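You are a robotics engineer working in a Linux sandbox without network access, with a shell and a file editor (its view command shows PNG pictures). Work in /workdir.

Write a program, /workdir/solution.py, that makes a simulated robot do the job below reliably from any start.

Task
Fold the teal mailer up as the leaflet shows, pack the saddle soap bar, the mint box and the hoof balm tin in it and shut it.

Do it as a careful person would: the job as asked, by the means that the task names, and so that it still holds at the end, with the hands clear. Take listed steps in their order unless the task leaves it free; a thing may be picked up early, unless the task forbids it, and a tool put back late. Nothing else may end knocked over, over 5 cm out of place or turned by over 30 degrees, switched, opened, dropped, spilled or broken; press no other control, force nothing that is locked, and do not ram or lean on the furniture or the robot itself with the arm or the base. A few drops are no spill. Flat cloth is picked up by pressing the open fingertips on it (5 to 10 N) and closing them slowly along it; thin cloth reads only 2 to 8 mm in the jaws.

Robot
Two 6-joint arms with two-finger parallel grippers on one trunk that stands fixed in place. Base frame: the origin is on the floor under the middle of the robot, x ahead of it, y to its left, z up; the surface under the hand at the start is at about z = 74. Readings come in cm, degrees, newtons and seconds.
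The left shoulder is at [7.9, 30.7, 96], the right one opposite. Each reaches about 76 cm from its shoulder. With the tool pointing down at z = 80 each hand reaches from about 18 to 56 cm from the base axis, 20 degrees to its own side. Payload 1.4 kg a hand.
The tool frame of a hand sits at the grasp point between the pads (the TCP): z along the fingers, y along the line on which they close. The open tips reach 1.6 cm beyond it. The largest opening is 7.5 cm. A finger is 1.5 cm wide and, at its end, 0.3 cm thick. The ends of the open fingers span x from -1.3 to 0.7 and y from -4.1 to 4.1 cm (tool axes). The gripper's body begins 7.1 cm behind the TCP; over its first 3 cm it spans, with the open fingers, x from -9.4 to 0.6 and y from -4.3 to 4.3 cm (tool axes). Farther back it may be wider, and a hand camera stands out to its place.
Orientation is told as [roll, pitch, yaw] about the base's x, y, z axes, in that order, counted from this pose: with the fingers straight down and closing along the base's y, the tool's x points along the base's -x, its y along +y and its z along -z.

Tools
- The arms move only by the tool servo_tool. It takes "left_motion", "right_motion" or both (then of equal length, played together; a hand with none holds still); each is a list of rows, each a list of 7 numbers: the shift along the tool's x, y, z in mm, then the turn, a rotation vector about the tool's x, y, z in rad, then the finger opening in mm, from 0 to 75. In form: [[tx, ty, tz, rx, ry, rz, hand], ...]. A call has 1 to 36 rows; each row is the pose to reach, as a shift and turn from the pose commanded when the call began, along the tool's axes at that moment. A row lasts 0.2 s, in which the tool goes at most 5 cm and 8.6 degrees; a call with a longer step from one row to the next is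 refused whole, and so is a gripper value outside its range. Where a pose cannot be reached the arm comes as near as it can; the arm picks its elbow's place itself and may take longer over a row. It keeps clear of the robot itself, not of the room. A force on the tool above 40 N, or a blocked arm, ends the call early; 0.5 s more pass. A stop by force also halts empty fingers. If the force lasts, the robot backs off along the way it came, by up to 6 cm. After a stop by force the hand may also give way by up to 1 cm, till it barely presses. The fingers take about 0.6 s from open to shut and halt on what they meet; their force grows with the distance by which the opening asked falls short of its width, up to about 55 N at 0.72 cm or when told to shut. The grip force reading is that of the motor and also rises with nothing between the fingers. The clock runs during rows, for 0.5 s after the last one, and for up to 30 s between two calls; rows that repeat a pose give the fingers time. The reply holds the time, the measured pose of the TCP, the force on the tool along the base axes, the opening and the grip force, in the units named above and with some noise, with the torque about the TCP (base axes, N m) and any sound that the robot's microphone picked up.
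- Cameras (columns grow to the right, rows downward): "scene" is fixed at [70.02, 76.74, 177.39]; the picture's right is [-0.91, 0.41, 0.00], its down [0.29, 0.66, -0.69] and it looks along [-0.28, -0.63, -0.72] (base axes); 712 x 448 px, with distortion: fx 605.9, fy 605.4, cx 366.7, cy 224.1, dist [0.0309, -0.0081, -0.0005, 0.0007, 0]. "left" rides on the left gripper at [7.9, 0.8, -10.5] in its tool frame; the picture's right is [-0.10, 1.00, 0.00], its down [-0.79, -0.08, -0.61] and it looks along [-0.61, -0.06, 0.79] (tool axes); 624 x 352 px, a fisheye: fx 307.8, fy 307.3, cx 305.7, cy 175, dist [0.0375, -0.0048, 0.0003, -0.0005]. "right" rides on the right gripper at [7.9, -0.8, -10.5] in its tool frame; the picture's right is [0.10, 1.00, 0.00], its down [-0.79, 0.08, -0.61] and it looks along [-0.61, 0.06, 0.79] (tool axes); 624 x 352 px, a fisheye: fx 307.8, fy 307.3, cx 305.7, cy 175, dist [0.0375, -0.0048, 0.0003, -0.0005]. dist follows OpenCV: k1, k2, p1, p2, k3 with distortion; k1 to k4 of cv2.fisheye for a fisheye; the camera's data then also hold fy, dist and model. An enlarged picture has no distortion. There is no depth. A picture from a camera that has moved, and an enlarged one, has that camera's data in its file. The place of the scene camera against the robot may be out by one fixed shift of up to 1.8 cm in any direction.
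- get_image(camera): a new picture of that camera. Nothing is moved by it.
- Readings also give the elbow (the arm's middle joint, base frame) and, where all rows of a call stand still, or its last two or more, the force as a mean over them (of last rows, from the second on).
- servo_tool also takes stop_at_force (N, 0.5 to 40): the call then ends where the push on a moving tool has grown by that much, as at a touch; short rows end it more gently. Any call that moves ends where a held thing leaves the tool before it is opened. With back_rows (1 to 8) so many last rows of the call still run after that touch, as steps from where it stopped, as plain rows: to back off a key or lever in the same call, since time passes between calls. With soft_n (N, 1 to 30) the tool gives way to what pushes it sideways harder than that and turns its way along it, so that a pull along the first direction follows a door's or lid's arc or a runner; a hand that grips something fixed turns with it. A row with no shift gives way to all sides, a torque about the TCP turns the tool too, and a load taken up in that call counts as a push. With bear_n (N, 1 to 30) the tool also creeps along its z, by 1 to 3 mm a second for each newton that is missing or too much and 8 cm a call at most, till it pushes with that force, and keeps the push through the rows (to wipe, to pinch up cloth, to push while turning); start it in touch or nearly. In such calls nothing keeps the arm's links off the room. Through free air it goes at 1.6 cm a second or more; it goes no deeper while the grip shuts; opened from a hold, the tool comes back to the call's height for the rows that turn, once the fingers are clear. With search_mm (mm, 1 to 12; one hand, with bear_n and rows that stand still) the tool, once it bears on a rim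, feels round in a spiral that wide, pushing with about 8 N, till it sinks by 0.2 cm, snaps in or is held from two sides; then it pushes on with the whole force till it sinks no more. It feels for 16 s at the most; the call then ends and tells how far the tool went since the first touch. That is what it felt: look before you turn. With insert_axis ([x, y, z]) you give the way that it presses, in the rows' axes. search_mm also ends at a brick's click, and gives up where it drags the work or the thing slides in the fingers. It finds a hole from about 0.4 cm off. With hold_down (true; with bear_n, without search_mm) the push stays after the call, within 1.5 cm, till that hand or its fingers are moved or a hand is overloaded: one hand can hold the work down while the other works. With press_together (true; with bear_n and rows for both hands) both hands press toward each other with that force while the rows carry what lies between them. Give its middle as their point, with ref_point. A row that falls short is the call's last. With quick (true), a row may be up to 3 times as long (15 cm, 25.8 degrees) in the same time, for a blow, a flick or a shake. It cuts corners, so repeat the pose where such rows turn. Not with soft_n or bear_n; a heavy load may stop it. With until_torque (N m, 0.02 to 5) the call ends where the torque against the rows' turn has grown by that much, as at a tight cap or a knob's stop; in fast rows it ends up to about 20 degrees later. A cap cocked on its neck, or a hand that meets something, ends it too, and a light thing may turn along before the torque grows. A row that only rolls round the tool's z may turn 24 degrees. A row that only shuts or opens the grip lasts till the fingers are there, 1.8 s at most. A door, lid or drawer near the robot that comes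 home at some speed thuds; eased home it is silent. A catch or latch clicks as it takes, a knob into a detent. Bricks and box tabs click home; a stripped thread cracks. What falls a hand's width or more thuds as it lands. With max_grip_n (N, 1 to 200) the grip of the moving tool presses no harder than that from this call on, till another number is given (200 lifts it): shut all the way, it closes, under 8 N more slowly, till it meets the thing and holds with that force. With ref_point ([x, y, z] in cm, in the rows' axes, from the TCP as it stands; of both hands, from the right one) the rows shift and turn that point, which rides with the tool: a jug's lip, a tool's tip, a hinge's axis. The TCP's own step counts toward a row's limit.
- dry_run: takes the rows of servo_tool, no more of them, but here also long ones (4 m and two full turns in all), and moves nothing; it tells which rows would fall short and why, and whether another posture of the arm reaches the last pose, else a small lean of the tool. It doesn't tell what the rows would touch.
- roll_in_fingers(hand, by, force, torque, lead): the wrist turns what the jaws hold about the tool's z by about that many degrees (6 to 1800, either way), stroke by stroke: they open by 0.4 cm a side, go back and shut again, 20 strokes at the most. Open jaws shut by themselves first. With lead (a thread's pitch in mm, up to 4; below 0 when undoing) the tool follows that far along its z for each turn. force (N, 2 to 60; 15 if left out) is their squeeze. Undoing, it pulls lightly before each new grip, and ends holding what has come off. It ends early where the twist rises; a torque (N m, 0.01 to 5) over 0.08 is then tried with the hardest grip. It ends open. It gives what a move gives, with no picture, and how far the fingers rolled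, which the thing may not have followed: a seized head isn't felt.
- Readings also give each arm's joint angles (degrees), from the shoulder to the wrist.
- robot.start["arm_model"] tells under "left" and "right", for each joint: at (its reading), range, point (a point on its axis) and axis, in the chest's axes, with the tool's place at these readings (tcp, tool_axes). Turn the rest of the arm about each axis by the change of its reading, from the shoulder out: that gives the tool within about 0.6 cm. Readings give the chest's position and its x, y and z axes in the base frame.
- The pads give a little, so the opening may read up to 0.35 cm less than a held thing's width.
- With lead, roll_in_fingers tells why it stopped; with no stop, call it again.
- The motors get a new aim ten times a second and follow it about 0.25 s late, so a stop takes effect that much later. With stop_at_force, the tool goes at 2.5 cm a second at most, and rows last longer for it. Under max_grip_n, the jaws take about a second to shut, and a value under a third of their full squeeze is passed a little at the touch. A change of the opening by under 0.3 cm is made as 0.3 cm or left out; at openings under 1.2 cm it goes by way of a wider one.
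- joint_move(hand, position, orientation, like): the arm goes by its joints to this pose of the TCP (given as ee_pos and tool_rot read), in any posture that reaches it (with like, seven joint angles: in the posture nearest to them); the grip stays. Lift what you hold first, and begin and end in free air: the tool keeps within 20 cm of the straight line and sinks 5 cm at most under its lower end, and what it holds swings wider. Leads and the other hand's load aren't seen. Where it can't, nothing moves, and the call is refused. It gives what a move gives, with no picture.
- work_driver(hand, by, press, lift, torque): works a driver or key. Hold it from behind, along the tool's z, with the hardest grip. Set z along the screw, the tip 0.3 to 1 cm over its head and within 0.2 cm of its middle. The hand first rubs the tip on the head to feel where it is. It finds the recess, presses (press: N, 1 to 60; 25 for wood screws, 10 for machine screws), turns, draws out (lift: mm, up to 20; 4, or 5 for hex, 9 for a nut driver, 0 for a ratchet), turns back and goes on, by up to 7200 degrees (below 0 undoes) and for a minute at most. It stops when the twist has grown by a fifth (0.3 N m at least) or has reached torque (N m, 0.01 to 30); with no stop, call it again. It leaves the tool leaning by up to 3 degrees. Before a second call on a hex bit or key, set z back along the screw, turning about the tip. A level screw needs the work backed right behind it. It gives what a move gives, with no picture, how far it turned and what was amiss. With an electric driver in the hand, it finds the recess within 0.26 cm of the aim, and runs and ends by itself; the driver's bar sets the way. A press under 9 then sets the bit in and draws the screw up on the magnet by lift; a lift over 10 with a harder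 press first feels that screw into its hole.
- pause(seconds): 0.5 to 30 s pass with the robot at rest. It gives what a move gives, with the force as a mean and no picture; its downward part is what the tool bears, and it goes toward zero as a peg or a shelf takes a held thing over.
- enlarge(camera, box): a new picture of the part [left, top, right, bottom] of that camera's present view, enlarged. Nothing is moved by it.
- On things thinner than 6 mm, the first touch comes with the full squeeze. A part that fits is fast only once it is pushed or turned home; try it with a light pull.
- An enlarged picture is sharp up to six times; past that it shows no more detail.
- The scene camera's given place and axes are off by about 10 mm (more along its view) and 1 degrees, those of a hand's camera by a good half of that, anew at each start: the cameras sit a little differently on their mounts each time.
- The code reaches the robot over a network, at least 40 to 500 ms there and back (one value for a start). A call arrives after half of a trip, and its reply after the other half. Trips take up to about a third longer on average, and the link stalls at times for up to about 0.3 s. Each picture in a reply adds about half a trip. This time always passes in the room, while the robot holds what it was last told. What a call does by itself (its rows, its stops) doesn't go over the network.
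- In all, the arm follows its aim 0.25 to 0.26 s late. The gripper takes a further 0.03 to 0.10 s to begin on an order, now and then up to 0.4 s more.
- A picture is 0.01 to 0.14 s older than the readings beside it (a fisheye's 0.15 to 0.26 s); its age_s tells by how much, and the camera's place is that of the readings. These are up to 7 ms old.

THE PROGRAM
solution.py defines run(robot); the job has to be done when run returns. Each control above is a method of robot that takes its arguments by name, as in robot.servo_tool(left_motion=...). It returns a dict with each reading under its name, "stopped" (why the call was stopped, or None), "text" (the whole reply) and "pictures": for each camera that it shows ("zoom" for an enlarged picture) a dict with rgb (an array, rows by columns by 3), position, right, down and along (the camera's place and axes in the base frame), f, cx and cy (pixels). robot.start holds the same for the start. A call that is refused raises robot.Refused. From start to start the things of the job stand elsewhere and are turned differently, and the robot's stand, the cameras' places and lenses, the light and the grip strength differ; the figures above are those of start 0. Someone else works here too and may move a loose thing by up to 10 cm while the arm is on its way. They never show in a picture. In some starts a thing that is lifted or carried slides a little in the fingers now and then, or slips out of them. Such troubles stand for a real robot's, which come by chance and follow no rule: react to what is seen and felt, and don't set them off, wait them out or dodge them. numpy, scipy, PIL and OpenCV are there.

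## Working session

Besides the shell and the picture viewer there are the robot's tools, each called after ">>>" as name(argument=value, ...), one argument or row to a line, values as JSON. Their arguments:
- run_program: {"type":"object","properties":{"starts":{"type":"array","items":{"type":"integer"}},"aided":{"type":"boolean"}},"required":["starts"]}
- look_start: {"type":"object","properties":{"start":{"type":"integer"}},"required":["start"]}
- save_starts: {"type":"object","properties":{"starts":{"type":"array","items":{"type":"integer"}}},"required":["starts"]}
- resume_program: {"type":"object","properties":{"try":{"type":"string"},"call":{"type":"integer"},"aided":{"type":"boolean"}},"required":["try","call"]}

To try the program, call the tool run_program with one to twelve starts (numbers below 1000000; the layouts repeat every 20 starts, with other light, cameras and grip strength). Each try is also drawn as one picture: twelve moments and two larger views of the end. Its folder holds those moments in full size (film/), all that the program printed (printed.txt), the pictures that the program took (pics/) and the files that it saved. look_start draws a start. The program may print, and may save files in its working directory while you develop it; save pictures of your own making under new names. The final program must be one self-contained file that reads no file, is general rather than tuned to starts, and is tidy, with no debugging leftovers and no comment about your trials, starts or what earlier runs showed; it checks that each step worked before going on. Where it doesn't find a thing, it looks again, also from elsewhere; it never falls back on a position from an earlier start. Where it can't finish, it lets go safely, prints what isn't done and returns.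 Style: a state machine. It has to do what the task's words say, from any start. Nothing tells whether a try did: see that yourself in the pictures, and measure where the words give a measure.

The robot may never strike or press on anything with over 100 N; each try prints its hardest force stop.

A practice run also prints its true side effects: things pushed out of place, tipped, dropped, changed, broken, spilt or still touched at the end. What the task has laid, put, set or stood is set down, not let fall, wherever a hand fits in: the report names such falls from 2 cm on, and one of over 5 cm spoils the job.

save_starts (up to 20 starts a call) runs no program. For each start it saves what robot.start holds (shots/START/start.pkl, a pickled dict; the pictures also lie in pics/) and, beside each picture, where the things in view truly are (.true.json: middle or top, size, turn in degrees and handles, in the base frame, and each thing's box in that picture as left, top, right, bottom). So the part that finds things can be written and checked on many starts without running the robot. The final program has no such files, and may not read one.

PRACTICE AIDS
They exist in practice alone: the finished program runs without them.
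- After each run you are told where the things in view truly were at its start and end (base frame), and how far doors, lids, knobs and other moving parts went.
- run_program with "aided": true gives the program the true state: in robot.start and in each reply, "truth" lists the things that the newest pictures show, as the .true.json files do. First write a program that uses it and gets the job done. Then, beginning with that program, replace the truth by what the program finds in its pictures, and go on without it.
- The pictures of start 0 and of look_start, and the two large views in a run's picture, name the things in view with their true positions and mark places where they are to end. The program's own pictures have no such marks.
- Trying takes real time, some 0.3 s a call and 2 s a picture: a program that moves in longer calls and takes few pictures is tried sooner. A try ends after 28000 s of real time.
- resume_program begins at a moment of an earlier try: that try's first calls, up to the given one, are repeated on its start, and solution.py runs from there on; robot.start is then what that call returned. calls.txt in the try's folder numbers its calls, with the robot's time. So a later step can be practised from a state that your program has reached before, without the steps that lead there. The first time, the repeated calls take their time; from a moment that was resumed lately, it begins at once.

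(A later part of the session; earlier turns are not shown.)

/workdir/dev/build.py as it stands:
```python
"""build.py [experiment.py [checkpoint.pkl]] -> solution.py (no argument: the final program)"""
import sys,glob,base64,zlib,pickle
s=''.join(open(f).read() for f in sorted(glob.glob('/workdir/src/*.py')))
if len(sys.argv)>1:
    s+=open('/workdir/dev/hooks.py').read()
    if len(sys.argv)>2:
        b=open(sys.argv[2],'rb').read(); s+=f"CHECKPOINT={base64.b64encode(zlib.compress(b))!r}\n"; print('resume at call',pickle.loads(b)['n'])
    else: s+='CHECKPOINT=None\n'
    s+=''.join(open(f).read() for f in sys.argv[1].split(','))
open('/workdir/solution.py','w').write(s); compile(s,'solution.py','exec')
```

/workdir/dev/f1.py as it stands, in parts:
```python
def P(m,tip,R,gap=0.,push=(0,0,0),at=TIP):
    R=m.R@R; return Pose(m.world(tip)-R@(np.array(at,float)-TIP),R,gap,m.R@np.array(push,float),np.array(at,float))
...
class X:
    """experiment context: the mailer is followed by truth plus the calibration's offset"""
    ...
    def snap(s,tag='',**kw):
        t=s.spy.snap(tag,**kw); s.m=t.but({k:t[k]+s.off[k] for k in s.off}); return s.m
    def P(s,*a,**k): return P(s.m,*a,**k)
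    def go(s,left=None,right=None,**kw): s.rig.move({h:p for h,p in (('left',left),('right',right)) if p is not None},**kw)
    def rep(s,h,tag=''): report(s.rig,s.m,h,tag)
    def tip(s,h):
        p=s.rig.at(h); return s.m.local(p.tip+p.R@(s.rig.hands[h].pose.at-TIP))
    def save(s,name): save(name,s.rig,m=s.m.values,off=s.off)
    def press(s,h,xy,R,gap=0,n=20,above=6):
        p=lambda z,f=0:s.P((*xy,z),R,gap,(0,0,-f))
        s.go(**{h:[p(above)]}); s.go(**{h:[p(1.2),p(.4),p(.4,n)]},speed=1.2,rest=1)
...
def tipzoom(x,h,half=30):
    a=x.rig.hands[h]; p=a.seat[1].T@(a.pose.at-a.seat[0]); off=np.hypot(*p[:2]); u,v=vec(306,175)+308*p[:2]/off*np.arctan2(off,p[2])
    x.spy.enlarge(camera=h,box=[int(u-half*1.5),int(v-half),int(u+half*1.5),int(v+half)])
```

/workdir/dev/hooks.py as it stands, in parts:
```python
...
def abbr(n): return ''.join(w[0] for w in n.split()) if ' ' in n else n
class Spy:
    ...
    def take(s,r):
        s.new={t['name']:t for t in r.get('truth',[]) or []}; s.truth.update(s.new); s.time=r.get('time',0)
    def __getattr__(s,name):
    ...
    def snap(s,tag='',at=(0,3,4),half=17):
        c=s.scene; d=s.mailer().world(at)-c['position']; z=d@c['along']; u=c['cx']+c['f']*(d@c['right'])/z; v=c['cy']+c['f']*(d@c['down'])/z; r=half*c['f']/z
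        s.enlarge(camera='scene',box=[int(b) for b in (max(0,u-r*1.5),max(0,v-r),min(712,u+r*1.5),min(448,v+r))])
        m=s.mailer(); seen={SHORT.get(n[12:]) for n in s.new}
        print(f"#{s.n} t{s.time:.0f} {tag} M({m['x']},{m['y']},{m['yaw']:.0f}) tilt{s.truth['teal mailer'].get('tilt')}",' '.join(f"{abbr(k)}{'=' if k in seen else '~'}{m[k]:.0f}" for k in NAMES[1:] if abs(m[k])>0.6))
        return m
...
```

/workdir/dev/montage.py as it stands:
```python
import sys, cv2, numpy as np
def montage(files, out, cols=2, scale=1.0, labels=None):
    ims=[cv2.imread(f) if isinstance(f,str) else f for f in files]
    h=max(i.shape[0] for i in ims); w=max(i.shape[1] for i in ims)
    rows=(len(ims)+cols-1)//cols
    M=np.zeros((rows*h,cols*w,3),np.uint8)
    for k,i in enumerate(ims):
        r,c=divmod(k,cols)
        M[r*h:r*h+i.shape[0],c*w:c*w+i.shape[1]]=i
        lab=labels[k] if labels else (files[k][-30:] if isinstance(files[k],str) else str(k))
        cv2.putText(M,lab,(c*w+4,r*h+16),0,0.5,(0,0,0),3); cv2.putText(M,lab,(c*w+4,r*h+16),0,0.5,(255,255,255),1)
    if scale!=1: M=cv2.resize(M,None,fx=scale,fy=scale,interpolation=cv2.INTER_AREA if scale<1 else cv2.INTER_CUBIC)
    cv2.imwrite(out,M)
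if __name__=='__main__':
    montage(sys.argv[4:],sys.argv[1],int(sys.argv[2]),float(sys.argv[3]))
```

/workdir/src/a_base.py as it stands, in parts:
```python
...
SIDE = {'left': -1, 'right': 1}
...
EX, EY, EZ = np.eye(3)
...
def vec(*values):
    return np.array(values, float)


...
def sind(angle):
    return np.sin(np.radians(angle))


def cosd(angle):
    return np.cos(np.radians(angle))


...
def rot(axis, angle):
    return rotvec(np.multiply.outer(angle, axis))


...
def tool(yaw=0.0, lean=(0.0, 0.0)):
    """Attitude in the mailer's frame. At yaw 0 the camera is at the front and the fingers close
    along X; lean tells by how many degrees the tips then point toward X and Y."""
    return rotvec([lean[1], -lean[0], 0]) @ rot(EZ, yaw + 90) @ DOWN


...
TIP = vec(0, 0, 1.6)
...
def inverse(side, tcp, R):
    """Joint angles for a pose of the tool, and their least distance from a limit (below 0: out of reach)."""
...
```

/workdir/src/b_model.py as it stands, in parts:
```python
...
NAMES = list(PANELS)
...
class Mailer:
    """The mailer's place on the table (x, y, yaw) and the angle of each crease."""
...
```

>>> resume_program(
  try="017_start7",
  call=41,
  aided=true,
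)

```text
start 7: the program ran to its end; ended at 129 s after 24 calls; force stops 0; side effects: prize box is still touched; prize box front is still touched; picture: runs/019_start7/film.png
truly, at the start (base frame, cm): teal mailer middle [38.3, -1.0, 74.1], turned -90.0 degrees; saddle soap bar middle [64.7, 21.2, 74.9], turned -48.0 degrees; teal mailer inside top [38.7, -1.0, 74.3], turned -90.0 degrees; mint box middle [52.5, 30.1, 74.8], turned 78.0 degrees; hoof balm tin middle [36.5, -51.7, 74.9], turned 162.0 degrees; teal mailer right front ear middle [30.0, -12.2, 74.1], turned to -0.0 degrees (shut 90.0, open 0.0); teal mailer right outer wall middle [38.2, -13.5, 74.1], turned to -0.0 degrees (shut 90.0, open 0.0); teal mailer right wall top middle [38.2, -17.0, 74.1], turned to -0.0 degrees (shut 90.0, open 0.0); teal mailer left front ear middle [30.2, 10.3, 74.1], turned to -0.0 degrees (shut 90.0, open 0.0); teal mailer front wall middle [30.0, -1.0, 74.1], turned to 0.0 degrees (shut 90.0, open 0.0); teal mailer right inner wall middle [38.2, -20.4, 74.1], turned to -0.0 degrees (shut 90.0, open 0.0); teal mailer left outer wall middle [38.3, 11.5, 74.1], turned to -0.0 degrees (shut 90.0, open 0.0); teal mailer left wall top middle [38.3, 15.0, 74.1], turned to -0.0 degrees (shut 90.0, open 0.0); teal mailer left inner wall middle [38.4, 18.4, 74.1], turned to -0.0 degrees (shut 90.0, open 0.0); teal mailer right back ear middle [46.4, -12.3, 74.1], turned to 0.0 degrees (shut 90.0, open 0.0); teal mailer left back ear middle [46.5, 10.2, 74.1], turned to 0.0 degrees (shut 90.0, open 0.0)
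truly, at the end (base frame, cm): teal mailer middle [38.6, -0.8, 74.1], turned -88.0 degrees; saddle soap bar middle [64.7, 21.2, 74.9], turned -48.0 degrees; teal mailer inside top [39.0, -0.8, 74.3], turned -88.0 degrees; mint box middle [52.5, 30.1, 74.8], turned 78.0 degrees; hoof balm tin middle [36.5, -51.7, 74.9], turned 162.0 degrees; teal mailer front wall middle [30.4, -1.1, 74.1], turned to 0.0 degrees (shut 90.0, open 0.0); teal mailer left outer wall middle [38.1, 11.7, 74.2], turned to 0.0 degrees (shut 90.0, open 0.0); teal mailer left front ear middle [30.0, 10.1, 74.2], turned to 0.0 degrees (shut 90.0, open 0.0); teal mailer back wall middle [46.9, -0.4, 74.2], turned to 0.1 degrees (shut 90.0, open 0.0); teal mailer left wall top middle [38.0, 15.2, 74.2], turned to -0.0 degrees (shut 90.0, open 0.0); teal mailer lid middle [55.1, -0.1, 74.2], turned to -0.2 degrees (shut 90.0, open 0.0); teal mailer left back ear middle [46.3, 10.8, 74.2], turned to -0.0 degrees (shut 90.0, open 0.0); teal mailer tuck flap middle [62.8, 0.2, 74.2], turned to 0.3 degrees (shut 90.0, open 0.0); teal mailer left inner wall middle [37.8, 18.6, 74.2], turned to -0.0 degrees (shut 90.0, open 0.0); teal mailer left lid wing middle [54.6, 10.4, 74.2], turned to 0.1 degrees (shut 90.0, open 0.0); teal mailer right lid wing middle [55.5, -10.6, 74.2], turned to -0.0 degrees (shut 90.0, open 0.0)
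truly, parts that move: teal mailer right front ear turns from 90 (shut) to 0 (open) degrees: -0 at the start, -0 to -0 on the way, 0 at the end; teal mailer right outer wall turns from 90 (shut) to 0 (open) degrees: -0 at the start, -0 to -0 on the way, 0 at the end; teal mailer right wall top turns from 90 (shut) to 0 (open) degrees: -0 at the start, -0 to -0 on the way, -0 at the end; teal mailer left front ear turns from 90 (shut) to 0 (open) degrees: -0 at the start, -0 to -0 on the way, 0 at the end; teal mailer front wall turns from 90 (shut) to 0 (open) degrees: 0 at the start, 0 to 0 on the way, 0 at the end; teal mailer right inner wall turns from 90 (shut) to 0 (open) degrees: -0 at the start, -0 to -0 on the way, -0 at the end; teal mailer left outer wall turns from 90 (shut) to 0 (open) degrees: -0 at the start, -0 to -0 on the way, 0 at the end; teal mailer left wall top turns from 90 (shut) to 0 (open) degrees: -0 at the start, -0 to -0 on the way, -0 at the end
```

```bash
cd /workdir; for d in $(ls -d runs/* | tail -1); do echo $d; cat $d/log.txt; ls $d/pics | grep png; done
```

```text
runs/019_start7
  hold l tip=[-3.65 -2.95  0.  ] e=[-0.65 -0.95 -0.4 ] dR=[-1.  1. -1.] g=6.03
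down [ 8.45 22.41  0.19]
push [ 7.43 22.19  0.23]
2 [ 7.55 22.34  0.39]
N4 10 [ 7.49 22.23  2.57]
#51 t0  M(38.3,-1.0,-90) tilt0 back=5 lid=3
N4 30 [ 4.74 20.56  9.35]
#53 t0  M(38.3,-1.0,-90) tilt0 lid=-1
#55 t0 rest M(38.3,-1.0,-90) tilt0 lid=-1
down [ 8.5  22.44  0.28]
push [ 6.75 22.29  0.3 ]
2 [ 6.85 22.41  0.34]
N6 10 [ 6.58 22.38  2.69]
#63 t0  M(38.5,-0.9,-88) tilt0 back=6 lid=4
N6 30 [ 2.98 20.48  9.68]
#65 t0  M(38.6,-0.8,-88) tilt0 
ody(robot)
         ~~~~^^^^^^^
  File "solution.py", line 674, in run
    t=x.tip('right'); x.go(right=[p(*t),p(*(t+(3,-1,1)))],speed=1.5,rest=3); m=x.snap('rest',at=(0,10,6),half=20)
                      ~~~~^^^^^^^^^^^^^^^^^^^^^^^^^^^^^^^^^^^^^^^^^^^^^^^^^
  File "solution.py", line 646, in go
    def go(s,left=None,right=None,**kw): s.rig.move({h:p for h,p in (('left',left),('right',right)) if p is not None},**kw)
                                         ~~~~~~~~~~^^^^^^^^^^^^^^^^^^^^^^^^^^^^^^^^^^^^^^^^^^^^^^^^^^^^^^^^^^^^^^^^^^^^^^^^
  File "solution.py", line 519, in move
    self.play({hand: poses + poses[-1:] * rest for hand, poses in steps.items()}, **options)
    ~~~~~~~~~^^^^^^^^^^^^^^^^^^^^^^^^^^^^^^^^^^^^^^^^^^^^^^^^^^^^^^^^^^^^^^^^^^^^^^^^^^^^^^^
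  File "solution.py", line 523, in play
    raise Setback('a pose is out of reach')
<run_path>.Setback: a pose is out of reach

054_zoom.png
063_zoom.png
065_zoom.png
068_zoom.png
070_zoom.png
073_zoom.png
078_zoom.png
080_zoom.png
082_zoom.png
085_zoom.png
```

```bash
cd /workdir; d=runs/019_start7/pics; python3 dev/montage.py view/a.png 3 0.75 $d/063_zoom.png $d/065_zoom.png $d/068_zoom.png $d/078_zoom.png $d/080_zoom.png $d/082_zoom.png; cat runs/019_start7/calls.txt | tail -28 | tr '\n' ';'
```

```text
38 72.5 s get_image;39 74.8 s servo_tool;40 80.2 s pause;41 80.5 s enlarge;42 85.3 s servo_tool;43 89.0 s servo_tool;44 93.0 s servo_tool;45 96.4 s servo_tool;46 99.0 s servo_tool;47 99.3 s enlarge;48 102.6 s servo_tool;49 102.8 s enlarge;50 105.0 s servo_tool;51 105.2 s enlarge;52 108.5 s servo_tool;53 108.8 s enlarge;54 111.3 s servo_tool;55 111.6 s enlarge;56 113.1 s servo_tool;57 116.4 s servo_tool;58 119.2 s servo_tool;59 119.5 s enlarge;60 122.8 s servo_tool;61 123.0 s enlarge;62 125.2 s servo_tool;63 125.4 s enlarge;64 128.9 s servo_tool;65 129.2 s enlarge;
```

View /workdir/view/a.png

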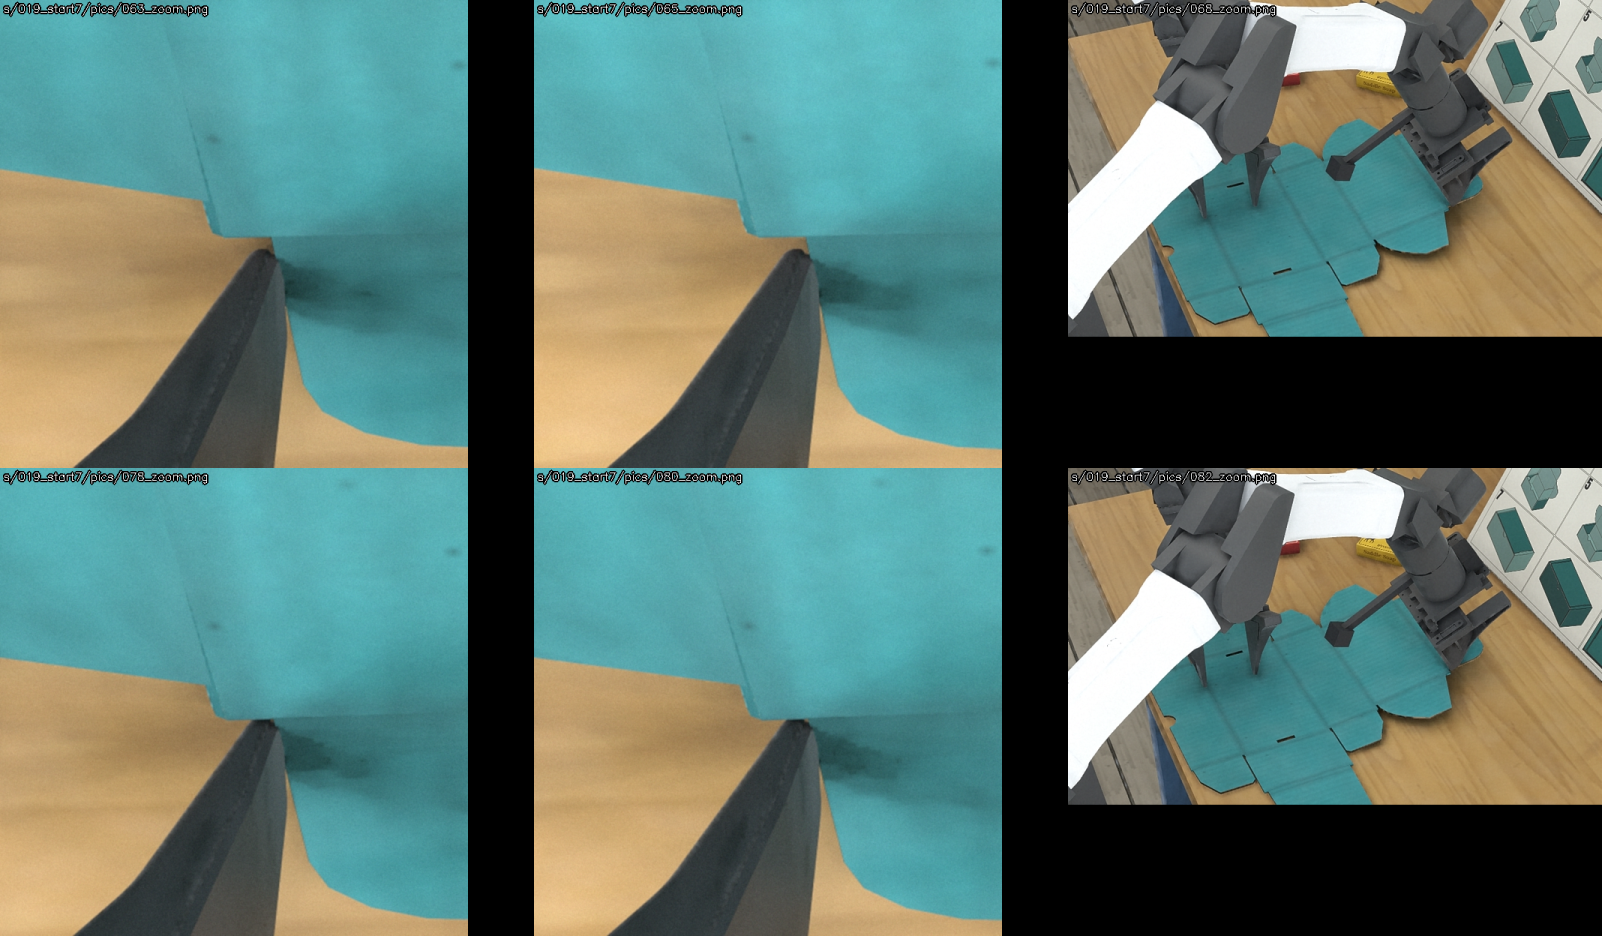

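```bash
cd /workdir; cat > dev/g2.py <<'E'
@logged
def run(robot):
    x=X(robot); x.press('left',(-1,-2),tool(-90,(30,0)),6,22); x.rep('left','hold'); x.snap()
    Y=23.1; r=Y-5.15; E=7.68; at=(0,-3.0,1.6)
    for N,B in ((3.5,30),(4,45)):
        def p(a,beta,f,out=0,up=0,down=0):
            R=rot(EX,a)@rot(EY,beta)@tool(0,(0,28-.8*a))
            return x.P((E+out,5.15+r*cosd(a),zc+up+r*sind(a)),R,6,vec(-f,0,-down)+(f>0)*min(a/30,1)*.5*vec(0,-sind(a),cosd(a)),at)
        zc=.2
        x.go(right=[p(0,11,0,.8,5)]); x.go(right=[p(0,11,0,.8,.8),p(0,11,0,.8),p(0,11,0,.8,0,3)],speed=.6,rest=2); zc=x.tip('right')[2]; print('down',x.tip('right'))
        x.go(right=[p(0,11,2,0,0,3),p(0,11,N+2,0,0,3)],speed=.3,rest=3); print('push',x.tip('right'))
        x.go(right=[p(0,11,N),p(3,11,N)],speed=.2); x.go(right=[p(5,B,N)],turn=3,rest=2); print('5',x.tip('right')); tipzoom(x,'right',45)
        a0=5
        for a1 in (15,30,60,92):
            x.go(right=[p(a,B,N-1.5*min(a/45,1)) for a in np.arange(a0+2,a1+1,2)],speed=.7,rest=2); print(f'N{N} {a1}',x.tip('right')); m=x.snap(at=(0,10,6),half=20); a0=a1
            if m['back']<a1/4: break
            tipzoom(x,'right',45)
        x.go(right=[p(a0,B,0),p(a0,B,0,3,1)],speed=1.5,rest=3); m=x.snap('rest',at=(0,10,6),half=20)
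        if m['back']>10: break
    x.go(right=[x.P((22,5,22),tool(0,(0,20)),6)]); x.snap(); x.save('lifted')
E
python3 dev/build.py dev/f1.py,dev/g2.py runs/017_start7/ck_cal.pkl
```

```text
resume at call 41
```

>>> resume_program(
  try="017_start7",
  call=41,
  aided=true,
)

```text
start 7: the program ran to its end; ended at 136 s after 28 calls; force stops 0; side effects: prize box is still touched; prize box front is still touched; picture: runs/020_start7/film.png
truly, at the start (base frame, cm): teal mailer middle [38.3, -1.0, 74.1], turned -90.0 degrees; saddle soap bar middle [64.7, 21.2, 74.9], turned -48.0 degrees; teal mailer inside top [38.7, -1.0, 74.3], turned -90.0 degrees; mint box middle [52.5, 30.1, 74.8], turned 78.0 degrees; hoof balm tin middle [36.5, -51.7, 74.9], turned 162.0 degrees; teal mailer right front ear middle [30.0, -12.2, 74.1], turned to -0.0 degrees (shut 90.0, open 0.0); teal mailer right outer wall middle [38.2, -13.5, 74.1], turned to -0.0 degrees (shut 90.0, open 0.0); teal mailer right wall top middle [38.2, -17.0, 74.1], turned to -0.0 degrees (shut 90.0, open 0.0); teal mailer left front ear middle [30.2, 10.3, 74.1], turned to -0.0 degrees (shut 90.0, open 0.0); teal mailer front wall middle [30.0, -1.0, 74.1], turned to 0.0 degrees (shut 90.0, open 0.0); teal mailer right inner wall middle [38.2, -20.4, 74.1], turned to -0.0 degrees (shut 90.0, open 0.0); teal mailer left outer wall middle [38.3, 11.5, 74.1], turned to -0.0 degrees (shut 90.0, open 0.0); teal mailer left wall top middle [38.3, 15.0, 74.1], turned to -0.0 degrees (shut 90.0, open 0.0); teal mailer left inner wall middle [38.4, 18.4, 74.1], turned to -0.0 degrees (shut 90.0, open 0.0); teal mailer right back ear middle [46.4, -12.3, 74.1], turned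 to 0.0 degrees (shut 90.0, open 0.0); teal mailer left back ear middle [46.5, 10.2, 74.1], turned to 0.0 degrees (shut 90.0, open 0.0)
truly, at the end (base frame, cm): teal mailer middle [38.3, -1.0, 74.1], turned -90.0 degrees; saddle soap bar middle [64.7, 21.2, 74.9], turned -48.0 degrees; teal mailer inside top [38.7, -1.0, 74.3], turned -90.0 degrees; mint box middle [52.5, 30.1, 74.8], turned 78.0 degrees; hoof balm tin middle [36.5, -51.7, 74.9], turned 162.0 degrees; teal mailer front wall middle [30.0, -1.0, 74.1], turned to 0.0 degrees (shut 90.0, open 0.0); teal mailer left outer wall middle [38.3, 11.5, 74.2], turned to 0.0 degrees (shut 90.0, open 0.0); teal mailer left front ear middle [30.2, 10.3, 74.2], turned to 0.0 degrees (shut 90.0, open 0.0); teal mailer back wall middle [46.6, -1.0, 74.2], turned to 0.3 degrees (shut 90.0, open 0.0); teal mailer left back ear middle [46.5, 10.2, 74.2], turned to -0.0 degrees (shut 90.0, open 0.0); teal mailer left wall top middle [38.3, 15.0, 74.2], turned to -0.0 degrees (shut 90.0, open 0.0); teal mailer right front ear middle [30.1, -12.2, 74.2], turned to 0.0 degrees (shut 90.0, open 0.0); teal mailer right outer wall middle [38.3, -13.5, 74.1], turned to 0.0 degrees (shut 90.0, open 0.0); teal mailer right back ear middle [46.4, -12.3, 74.2], turned to -0.0 degrees (shut 90.0, open 0.0); teal mailer left inner wall middle [38.3, 18.4, 74.2], turned to -0.0 degrees (shut 90.0, open 0.0); teal mailer right wall top middle [38.3, -17.0, 74.2], turned to -0.0 degrees (shut 90.0, open 0.0)
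truly, parts that move: teal mailer right front ear turns from 90 (shut) to 0 (open) degrees: -0 at the start, -0 to -0 on the way, 0 at the end; teal mailer right outer wall turns from 90 (shut) to 0 (open) degrees: -0 at the start, -0 to -0 on the way, 0 at the end; teal mailer right wall top turns from 90 (shut) to 0 (open) degrees: -0 at the start, -0 to -0 on the way, -0 at the end; teal mailer left front ear turns from 90 (shut) to 0 (open) degrees: -0 at the start, -0 to -0 on the way, 0 at the end; teal mailer front wall turns from 90 (shut) to 0 (open) degrees: 0 at the start, 0 to 0 on the way, 0 at the end; teal mailer right inner wall turns from 90 (shut) to 0 (open) degrees: -0 at the start, -0 to -0 on the way, -0 at the end; teal mailer left outer wall turns from 90 (shut) to 0 (open) degrees: -0 at the start, -0 to -0 on the way, 0 at the end; teal mailer left wall top turns from 90 (shut) to 0 (open) degrees: -0 at the start, -0 to -0 on the way, -0 at the end
```

```bash
cd /workdir; for d in $(ls -d runs/* | tail -1); do echo $d; cat $d/log.txt; done; python3 dev/montage.py view/a.png 4 0.6 $(ls $d/pics/*zoom.png | tail -13 | head -12)
```

```text
runs/020_start7
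  hold l tip=[-1.73 -2.91 -0.07] e=[-0.73 -0.91 -0.47] dR=[-1.  2. -1.] g=6.03
#44 t0  M(38.3,-1.0,-90) tilt0 
down [ 8.46 22.95  0.23]
push [ 7.43 22.75  0.27]
5 [ 7.4  22.69  1.  ]
N3.5 15 [ 7.67 22.38  4.25]
#52 t0  M(38.3,-1.0,-90) tilt0 back=9 lid=6
N3.5 30 [ 5.71 20.48  9.36]
#55 t0  M(38.3,-1.0,-90) tilt0 lid=-1
#57 t0 rest M(38.3,-1.0,-90) tilt0 lid=-1
down [ 8.3  22.99  0.33]
push [ 7.41 22.76  0.3 ]
5 [ 7.44 22.76  1.32]
N4 15 [ 6.13 22.01  5.55]
#65 t0  M(38.3,-1.0,-90) tilt0 
#67 t0 rest M(38.3,-1.0,-90) tilt0 
#69 t0  M(38.3,-1.0,-90) tilt0 
saved lifted call 69
```

View /workdir/view/a.png

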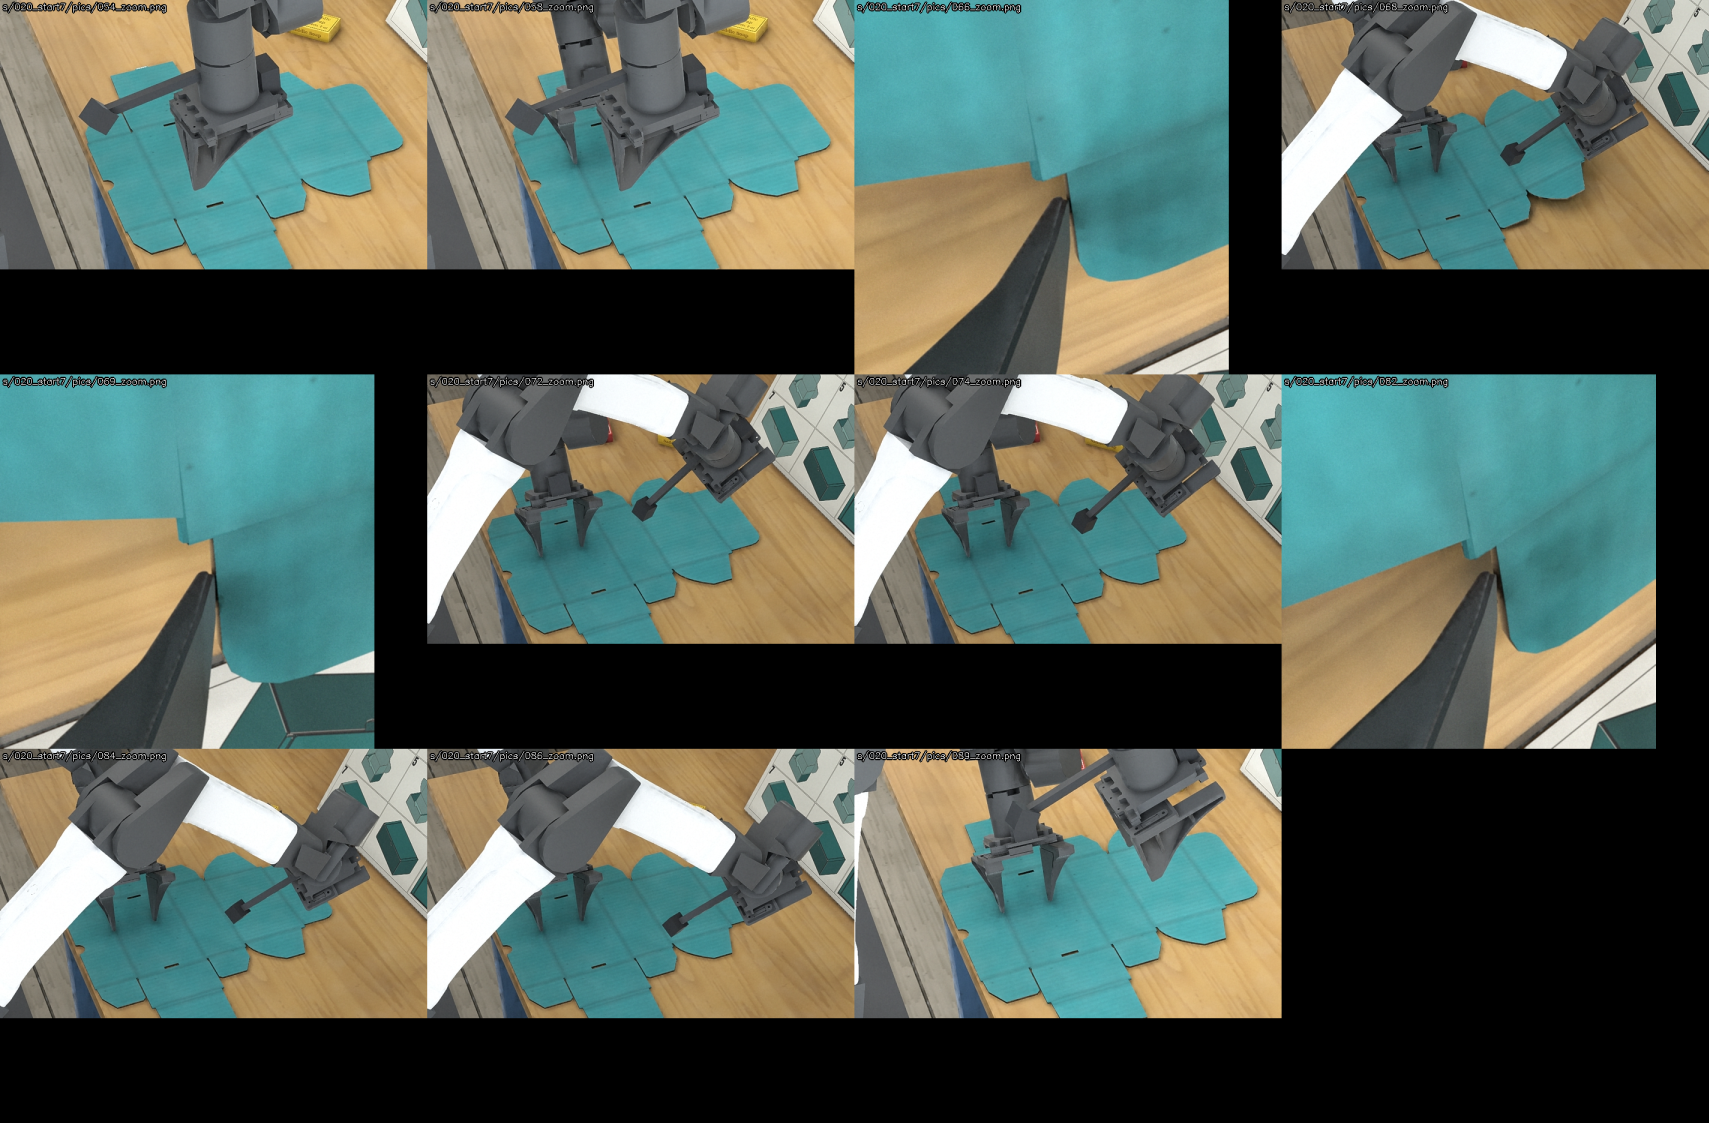

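```bash
cd /workdir
cat > dev/g2.py <<'E'
@logged
def run(robot):
    x=X(robot); x.press('left',(-1,1),tool(-90,(30,0)),6,22); x.snap()
    Y=17.4; E=13.5; H=8.21; L=E-H; at=(0,-3.75,1.6); R=tool(0,(-8,10)); N=6; zc=.2
    p=lambda X_,z,f=(0,0,0):x.P((X_,Y,z),R,7.5,f,at)
    arc=lambda a,n=N:p(H+L*cosd(a),zc+L*sind(a),-n*vec(cosd(a),0,sind(a))+min(a/20,1)*.7*(n>0)*vec(-sind(a),0,cosd(a)))
    sn=lambda t:x.snap(t,at=(8,14,2),half=11)
    x.go(right=[p(E+.8,5)]); x.go(right=[p(E+.8,1),p(E+.8,zc),p(E+.8,zc,(0,0,-3))],speed=.6,rest=2); zc=x.tip('right')[2]; print('down',x.tip('right'))
    x.go(right=[p(E,zc,(-2,0,-3)),p(E,zc,(-N-2,0,-3))],speed=.3,rest=2); print('push',x.tip('right'))
    x.go(right=[arc(a) for a in range(0,41,4)],speed=.4,rest=2); print(x.tip('right')); sn('40'); tipzoom(x,'right',45)
    x.go(right=[arc(40,0),p(E+1.5,4)],speed=1,rest=2); sn('rest'); x.save('wing')
    R=tool(0,(-30,10)); q=lambda X_,z,f=(0,0,0):x.P((X_,Y,z),R,0,f)
    x.go(right=[q(17,5),q(15,.7)]); x.go(right=[q(12,.7),q(9.5,2.5),q(8.6,3.5)],speed=.7,rest=4); sn('90')
    x.go(right=[q(12,3),q(15,1.5),q(16,7)],speed=1,rest=1); sn('rest')
    R=tool(0,(0,10))
    for z in (2.2,1.3,.3):
        x.go(right=[q(10.7,6),q(11.3,z),q(11.3,z,(0,0,-1.5))],speed=.8,rest=4); sn(f'back {z}')
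        x.go(right=[q(11.3,6.5)],speed=1,rest=1); sn('rest')
E
python3 dev/build.py dev/f1.py,dev/g2.py runs/017_start7/ck_cal.pkl
```

```text
resume at call 41
```

>>> resume_program(
  try="017_start7",
  call=41,
  aided=true,
)

```text
start 7: the program ran to its end; ended at 117 s after 16 calls; force stops 0; side effects: prize box is still touched; picture: runs/021_start7/film.png
truly, at the start (base frame, cm): teal mailer middle [38.3, -1.0, 74.1], turned -90.0 degrees; saddle soap bar middle [64.7, 21.2, 74.9], turned -48.0 degrees; teal mailer inside top [38.7, -1.0, 74.3], turned -90.0 degrees; mint box middle [52.5, 30.1, 74.8], turned 78.0 degrees; hoof balm tin middle [36.5, -51.7, 74.9], turned 162.0 degrees; teal mailer right front ear middle [30.0, -12.2, 74.1], turned to -0.0 degrees (shut 90.0, open 0.0); teal mailer right outer wall middle [38.2, -13.5, 74.1], turned to -0.0 degrees (shut 90.0, open 0.0); teal mailer right wall top middle [38.2, -17.0, 74.1], turned to -0.0 degrees (shut 90.0, open 0.0); teal mailer left front ear middle [30.2, 10.3, 74.1], turned to -0.0 degrees (shut 90.0, open 0.0); teal mailer front wall middle [30.0, -1.0, 74.1], turned to 0.0 degrees (shut 90.0, open 0.0); teal mailer right inner wall middle [38.2, -20.4, 74.1], turned to -0.0 degrees (shut 90.0, open 0.0); teal mailer left outer wall middle [38.3, 11.5, 74.1], turned to -0.0 degrees (shut 90.0, open 0.0); teal mailer left wall top middle [38.3, 15.0, 74.1], turned to -0.0 degrees (shut 90.0, open 0.0); teal mailer left inner wall middle [38.4, 18.4, 74.1], turned to -0.0 degrees (shut 90.0, open 0.0); teal mailer right back ear middle [46.4, -12.3, 74.1], turned to 0.0 degrees (shut 90.0, open 0.0); teal mailer left back ear middle [46.5, 10.2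, 74.1], turned to 0.0 degrees (shut 90.0, open 0.0)
truly, at the end (base frame, cm): teal mailer middle [38.3, -1.0, 74.1], turned -90.0 degrees; saddle soap bar middle [64.7, 21.2, 74.9], turned -48.0 degrees; teal mailer inside top [38.7, -1.0, 74.3], turned -90.0 degrees; mint box middle [52.5, 30.1, 74.8], turned 78.0 degrees; hoof balm tin middle [36.5, -51.7, 74.9], turned 162.0 degrees; teal mailer back wall middle [46.6, -1.0, 74.1], turned to -0.0 degrees (shut 90.0, open 0.0); teal mailer right lid wing middle [54.7, -11.4, 75.0], turned to 20.3 degrees (shut 90.0, open 0.0); teal mailer front wall middle [30.0, -1.0, 74.2], turned to 0.0 degrees (shut 90.0, open 0.0); teal mailer left outer wall middle [38.3, 11.5, 74.2], turned to 0.0 degrees (shut 90.0, open 0.0); teal mailer left back ear middle [46.5, 10.2, 74.2], turned to 0.0 degrees (shut 90.0, open 0.0); teal mailer left front ear middle [30.2, 10.3, 74.2], turned to 0.0 degrees (shut 90.0, open 0.0); teal mailer right back ear middle [46.4, -12.3, 74.2], turned to 0.0 degrees (shut 90.0, open 0.0); teal mailer left wall top middle [38.3, 15.0, 74.2], turned to -0.0 degrees (shut 90.0, open 0.0); teal mailer right outer wall middle [38.2, -13.5, 74.2], turned to 0.0 degrees (shut 90.0, open 0.0); teal mailer lid middle [54.7, -1.0, 74.2], turned to 0.3 degrees (shut 90.0, open 0.0); teal mailer right front ear middle [30.1, -12.2, 74.2], turned to 0.0 degrees (shut 90.0, open 0.0)
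truly, parts that move: teal mailer right front ear turns from 90 (shut) to 0 (open) degrees: -0 at the start, -0 to -0 on the way, 0 at the end; teal mailer right outer wall turns from 90 (shut) to 0 (open) degrees: -0 at the start, -0 to -0 on the way, 0 at the end; teal mailer right wall top turns from 90 (shut) to 0 (open) degrees: -0 at the start, -0 to -0 on the way, -0 at the end; teal mailer left front ear turns from 90 (shut) to 0 (open) degrees: -0 at the start, -0 to -0 on the way, 0 at the end; teal mailer front wall turns from 90 (shut) to 0 (open) degrees: 0 at the start, 0 to 0 on the way, 0 at the end; teal mailer right inner wall turns from 90 (shut) to 0 (open) degrees: -0 at the start, -0 to -0 on the way, -0 at the end; teal mailer left outer wall turns from 90 (shut) to 0 (open) degrees: -0 at the start, -0 to -0 on the way, 0 at the end; teal mailer left wall top turns from 90 (shut) to 0 (open) degrees: -0 at the start, -0 to -0 on the way, -0 at the end
```

```bash
cd /workdir; for d in $(ls -d runs/* | tail -1); do echo $d; cat $d/log.txt; done; python3 dev/montage.py view/a.png 4 0.5 $(ls $d/pics/*zoom.png | tail -11 | head -8)
```

```text
runs/021_start7
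#44 t0  M(38.3,-1.0,-90) tilt0 
down [14.   17.21  0.08]
push [13.26 17.05  0.03]
[12.47 17.11  3.1 ]
#49 t0 40 M(38.3,-1.0,-90) tilt0 rw=34
#52 t0 rest M(38.3,-1.0,-90) tilt0 rw=14
saved wing call 52
#55 t0 90 M(38.3,-1.0,-90) tilt0 rw=44
#57 t0 rest M(38.3,-1.0,-90) tilt0 rw=20
 616, in run
    try: body(robot)
         ~~~~^^^^^^^
  File "solution.py", line 675, in run
    x.go(right=[q(10.7,6),q(11.3,z),q(11.3,z,(0,0,-1.5))],speed=.8,rest=4); sn(f'back {z}')
    ~~~~^^^^^^^^^^^^^^^^^^^^^^^^^^^^^^^^^^^^^^^^^^^^^^^^^^^^^^^^^^^^^^^^^^
  File "solution.py", line 646, in go
    def go(s,left=None,right=None,**kw): s.rig.move({h:p for h,p in (('left',left),('right',right)) if p is not None},**kw)
                                         ~~~~~~~~~~^^^^^^^^^^^^^^^^^^^^^^^^^^^^^^^^^^^^^^^^^^^^^^^^^^^^^^^^^^^^^^^^^^^^^^^^
  File "solution.py", line 519, in move
    self.play({hand: poses + poses[-1:] * rest for hand, poses in steps.items()}, **options)
    ~~~~~~~~~^^^^^^^^^^^^^^^^^^^^^^^^^^^^^^^^^^^^^^^^^^^^^^^^^^^^^^^^^^^^^^^^^^^^^^^^^^^^^^^
  File "solution.py", line 523, in play
    raise Setback('a pose is out of reach')
<run_path>.Setback: a pose is out of reach
```

View /workdir/view/a.png

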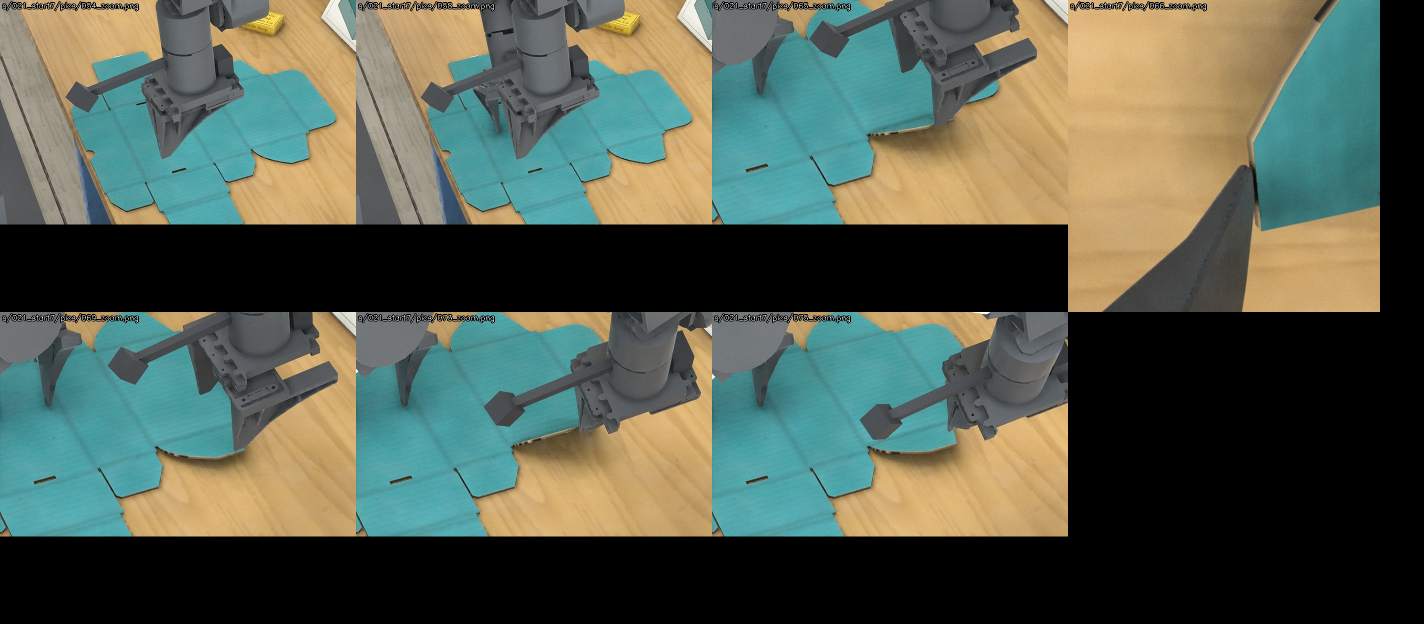

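```bash
cd /workdir; cat > dev/reach.py <<'E'
src=''.join(open(f'/workdir/{f}').read() for f in ('src/a_base.py','src/b_model.py','src/c_rig.py','dev/hooks.py','dev/f1.py')); exec(src)
def margin(m,h,*a,**k):
    p=P(m,*a,**k); return inverse(SIDE[h],p.tip-p.R@TIP,p.R)
E
python3 - <<'E'
exec(open('/workdir/dev/reach.py').read())
for X0 in (33,36,39):
    m=Mailer({'x':X0,'y':0,'yaw':-90})
    print(X0,[[round(margin(m,'right',(11,17.4,z),tool(0,(0,l)))[1]) for l in (0,10,20,30)] for z in (0,6,14)])
E
```

```text
33 [[3, 19, 36, 52], [-1, 15, 32, 48], [-9, 6, 22, 38]]
36 [[-9, 8, 25, 41], [-12, 5, 21, 38], [-20, -4, 12, 29]]
39 [[-20, -3, 14, 30], [-23, -6, 11, 27], [-30, -15, 2, 19]]
```

```bash
cd /workdir; python3 - <<'E'
s=open('dev/hooks.py').read()
s=s.replace("for k in NAMES[1:] if abs(m[k])>0.6))","for k in NAMES[1:] if abs(m[k])>0.6),'?',','.join(abbr(k) for k in ('front','back','lid','tuck') if k not in seen))")
s=s.replace("s.time=r.get('time',0)","s.time=r.get('time',getattr(s,'__dict__').get('time',0))")
open('dev/hooks.py','w').write(s)
E
cat > dev/g3.py <<'E'
@logged
def run(robot):
    x=X(robot); Y=17.4; sn=lambda t:x.snap(t,at=(4,12,2),half=16)
    R=tool(0,(-10,28)); q=lambda X_,z,f=(0,0,0),y=Y:x.P((X_,y,z),R,0,f)
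    x.go(right=[q(15,6),q(12,5)]); x.go(right=[q(12,.5),q(12,.5,(0,0,-3))],speed=.8,rest=4); sn('flat')
    x.go(right=[q(12,5),q(17,5)],speed=1.5,rest=1); sn('rest')
    R=tool(0,(-50,15)); x.go(right=[q(17,4),q(15.5,.5)]); x.go(right=[q(15.5,.2,(0,0,-1)),q(12.3,.2,(0,0,-1))],speed=.6,rest=2); sn('under')
    r=Y-5.15-.3; a0=0
    for a1 in (20,45,70,92):
        W=[]
        for a in np.arange(a0+3,a1+1,3):
            R=rot(EX,a*.35)@tool(0,(-50,15-a*.3)); W.append(q(12.3-min(a/20,1)*1.5,.2+r*sind(a),y=5.15+r*cosd(a)))
        x.go(right=W,speed=.8,rest=3); print(x.tip('right')); sn(f'lift {a1}'); a0=a1
    t=x.tip('right'); x.go(right=[q(t[0],t[2]-1,y=t[1]+5),q(19,t[2]-1,y=t[1]+5)],speed=1,rest=2); sn('rest'); x.save('up')
E
python3 dev/build.py dev/f1.py,dev/g3.py runs/021_start7/ck_wing.pkl
```

```text
resume at call 52
```

>>> resume_program(
  try="021_start7",
  call=52,
  aided=true,
)

```text
start 7: the program ran to its end; ended at 139 s after 18 calls; force stops 0; side effects: prize box is still touched; picture: runs/022_start7/film.png
truly, at the start (base frame, cm): teal mailer middle [38.3, -1.0, 74.1], turned -90.0 degrees; saddle soap bar middle [64.7, 21.2, 74.9], turned -48.0 degrees; teal mailer inside top [38.7, -1.0, 74.3], turned -90.0 degrees; mint box middle [52.5, 30.1, 74.8], turned 78.0 degrees; hoof balm tin middle [36.5, -51.7, 74.9], turned 162.0 degrees; teal mailer right front ear middle [30.0, -12.2, 74.1], turned to -0.0 degrees (shut 90.0, open 0.0); teal mailer right outer wall middle [38.2, -13.5, 74.1], turned to -0.0 degrees (shut 90.0, open 0.0); teal mailer right wall top middle [38.2, -17.0, 74.1], turned to -0.0 degrees (shut 90.0, open 0.0); teal mailer left front ear middle [30.2, 10.3, 74.1], turned to -0.0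 degrees (shut 90.0, open 0.0); teal mailer front wall middle [30.0, -1.0, 74.1], turned to 0.0 degrees (shut 90.0, open 0.0); teal mailer right inner wall middle [38.2, -20.4, 74.1], turned to -0.0 degrees (shut 90.0, open 0.0); teal mailer left outer wall middle [38.3, 11.5, 74.1], turned to -0.0 degrees (shut 90.0, open 0.0); teal mailer left wall top middle [38.3, 15.0, 74.1], turned to -0.0 degrees (shut 90.0, open 0.0); teal mailer left inner wall middle [38.4, 18.4, 74.1], turned to -0.0 degrees (shut 90.0, open 0.0); teal mailer right back ear middle [46.4, -12.3, 74.1], turned to 0.0 degrees (shut 90.0, open 0.0); teal mailer left back ear middle [46.5, 10.2, 74.1], turned to 0.0 degrees (shut 90.0, open 0.0)
truly, at the end (base frame, cm): teal mailer middle [38.3, -1.0, 74.1], turned -90.0 degrees; saddle soap bar middle [64.7, 21.2, 74.9], turned -48.0 degrees; teal mailer inside top [38.7, -1.0, 74.3], turned -90.0 degrees; mint box middle [52.5, 30.1, 74.8], turned 78.0 degrees; hoof balm tin middle [36.5, -51.7, 74.9], turned 162.0 degrees; teal mailer back wall middle [46.6, -1.0, 74.2], turned to 0.1 degrees (shut 90.0, open 0.0); teal mailer front wall middle [30.0, -1.0, 74.2], turned to 0.0 degrees (shut 90.0, open 0.0); teal mailer left outer wall middle [38.3, 11.5, 74.2], turned to 0.0 degrees (shut 90.0, open 0.0); teal mailer left back ear middle [46.5, 10.2, 74.2], turned to 0.0 degrees (shut 90.0, open 0.0); teal mailer left front ear middle [30.2, 10.3, 74.2], turned to 0.0 degrees (shut 90.0, open 0.0); teal mailer left wall top middle [38.3, 15.0, 74.2], turned to -0.0 degrees (shut 90.0, open 0.0); teal mailer right outer wall middle [38.2, -13.5, 74.2], turned to 0.0 degrees (shut 90.0, open 0.0); teal mailer right back ear middle [46.4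, -12.3, 74.2], turned to 0.0 degrees (shut 90.0, open 0.0); teal mailer right inner wall middle [38.2, -20.4, 74.2], turned to -0.0 degrees (shut 90.0, open 0.0); teal mailer lid middle [54.7, -1.1, 74.2], turned to -0.2 degrees (shut 90.0, open 0.0); teal mailer right wall top middle [38.2, -17.0, 74.2], turned to -0.0 degrees (shut 90.0, open 0.0)
truly, parts that move: teal mailer right front ear turns from 90 (shut) to 0 (open) degrees: -0 at the start, -0 to -0 on the way, 0 at the end; teal mailer right outer wall turns from 90 (shut) to 0 (open) degrees: -0 at the start, -0 to -0 on the way, 0 at the end; teal mailer right wall top turns from 90 (shut) to 0 (open) degrees: -0 at the start, -0 to -0 on the way, -0 at the end; teal mailer left front ear turns from 90 (shut) to 0 (open) degrees: -0 at the start, -0 to -0 on the way, 0 at the end; teal mailer front wall turns from 90 (shut) to 0 (open) degrees: 0 at the start, 0 to 0 on the way, 0 at the end; teal mailer right inner wall turns from 90 (shut) to 0 (open) degrees: -0 at the start, -0 to -0 on the way, -0 at the end; teal mailer left outer wall turns from 90 (shut) to 0 (open) degrees: -0 at the start, -0 to -0 on the way, 0 at the end; teal mailer left wall top turns from 90 (shut) to 0 (open) degrees: -0 at the start, -0 to -0 on the way, -0 at the end
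```

```bash
cd /workdir; for d in $(ls -d runs/* | tail -1); do echo $d; cat $d/log.txt; done; python3 dev/montage.py view/a.png 4 0.5 $(ls $d/pics/*zoom.png | tail -8)
```

```text
runs/022_start7
#55 t111 flat M(38.3,-1.0,-90) tilt0  ? 
#57 t114 rest M(38.3,-1.0,-90) tilt0 rw=7 ? tuck
#60 t120 under M(38.3,-1.0,-90) tilt0 rw=8 ? 
[12.12 17.46  3.28]
#62 t123 lift 20 M(38.3,-1.0,-90) tilt0 lid=1 rw=44 ? 
[10.96 13.65  7.95]
#64 t127 lift 45 M(38.3,-1.0,-90) tilt0 rw=22 ? tuck
[10.8   9.47 11.  ]
#66 t130 lift 70 M(38.3,-1.0,-90) tilt0 rw=22 ? tuck
[10.7   5.05 12.03]
#68 t134 lift 92 M(38.3,-1.0,-90) tilt0 rw~22 ? tuck
#70 t138 rest M(38.3,-1.0,-90) tilt0 rw~22 ? tuck
saved up call 70
```

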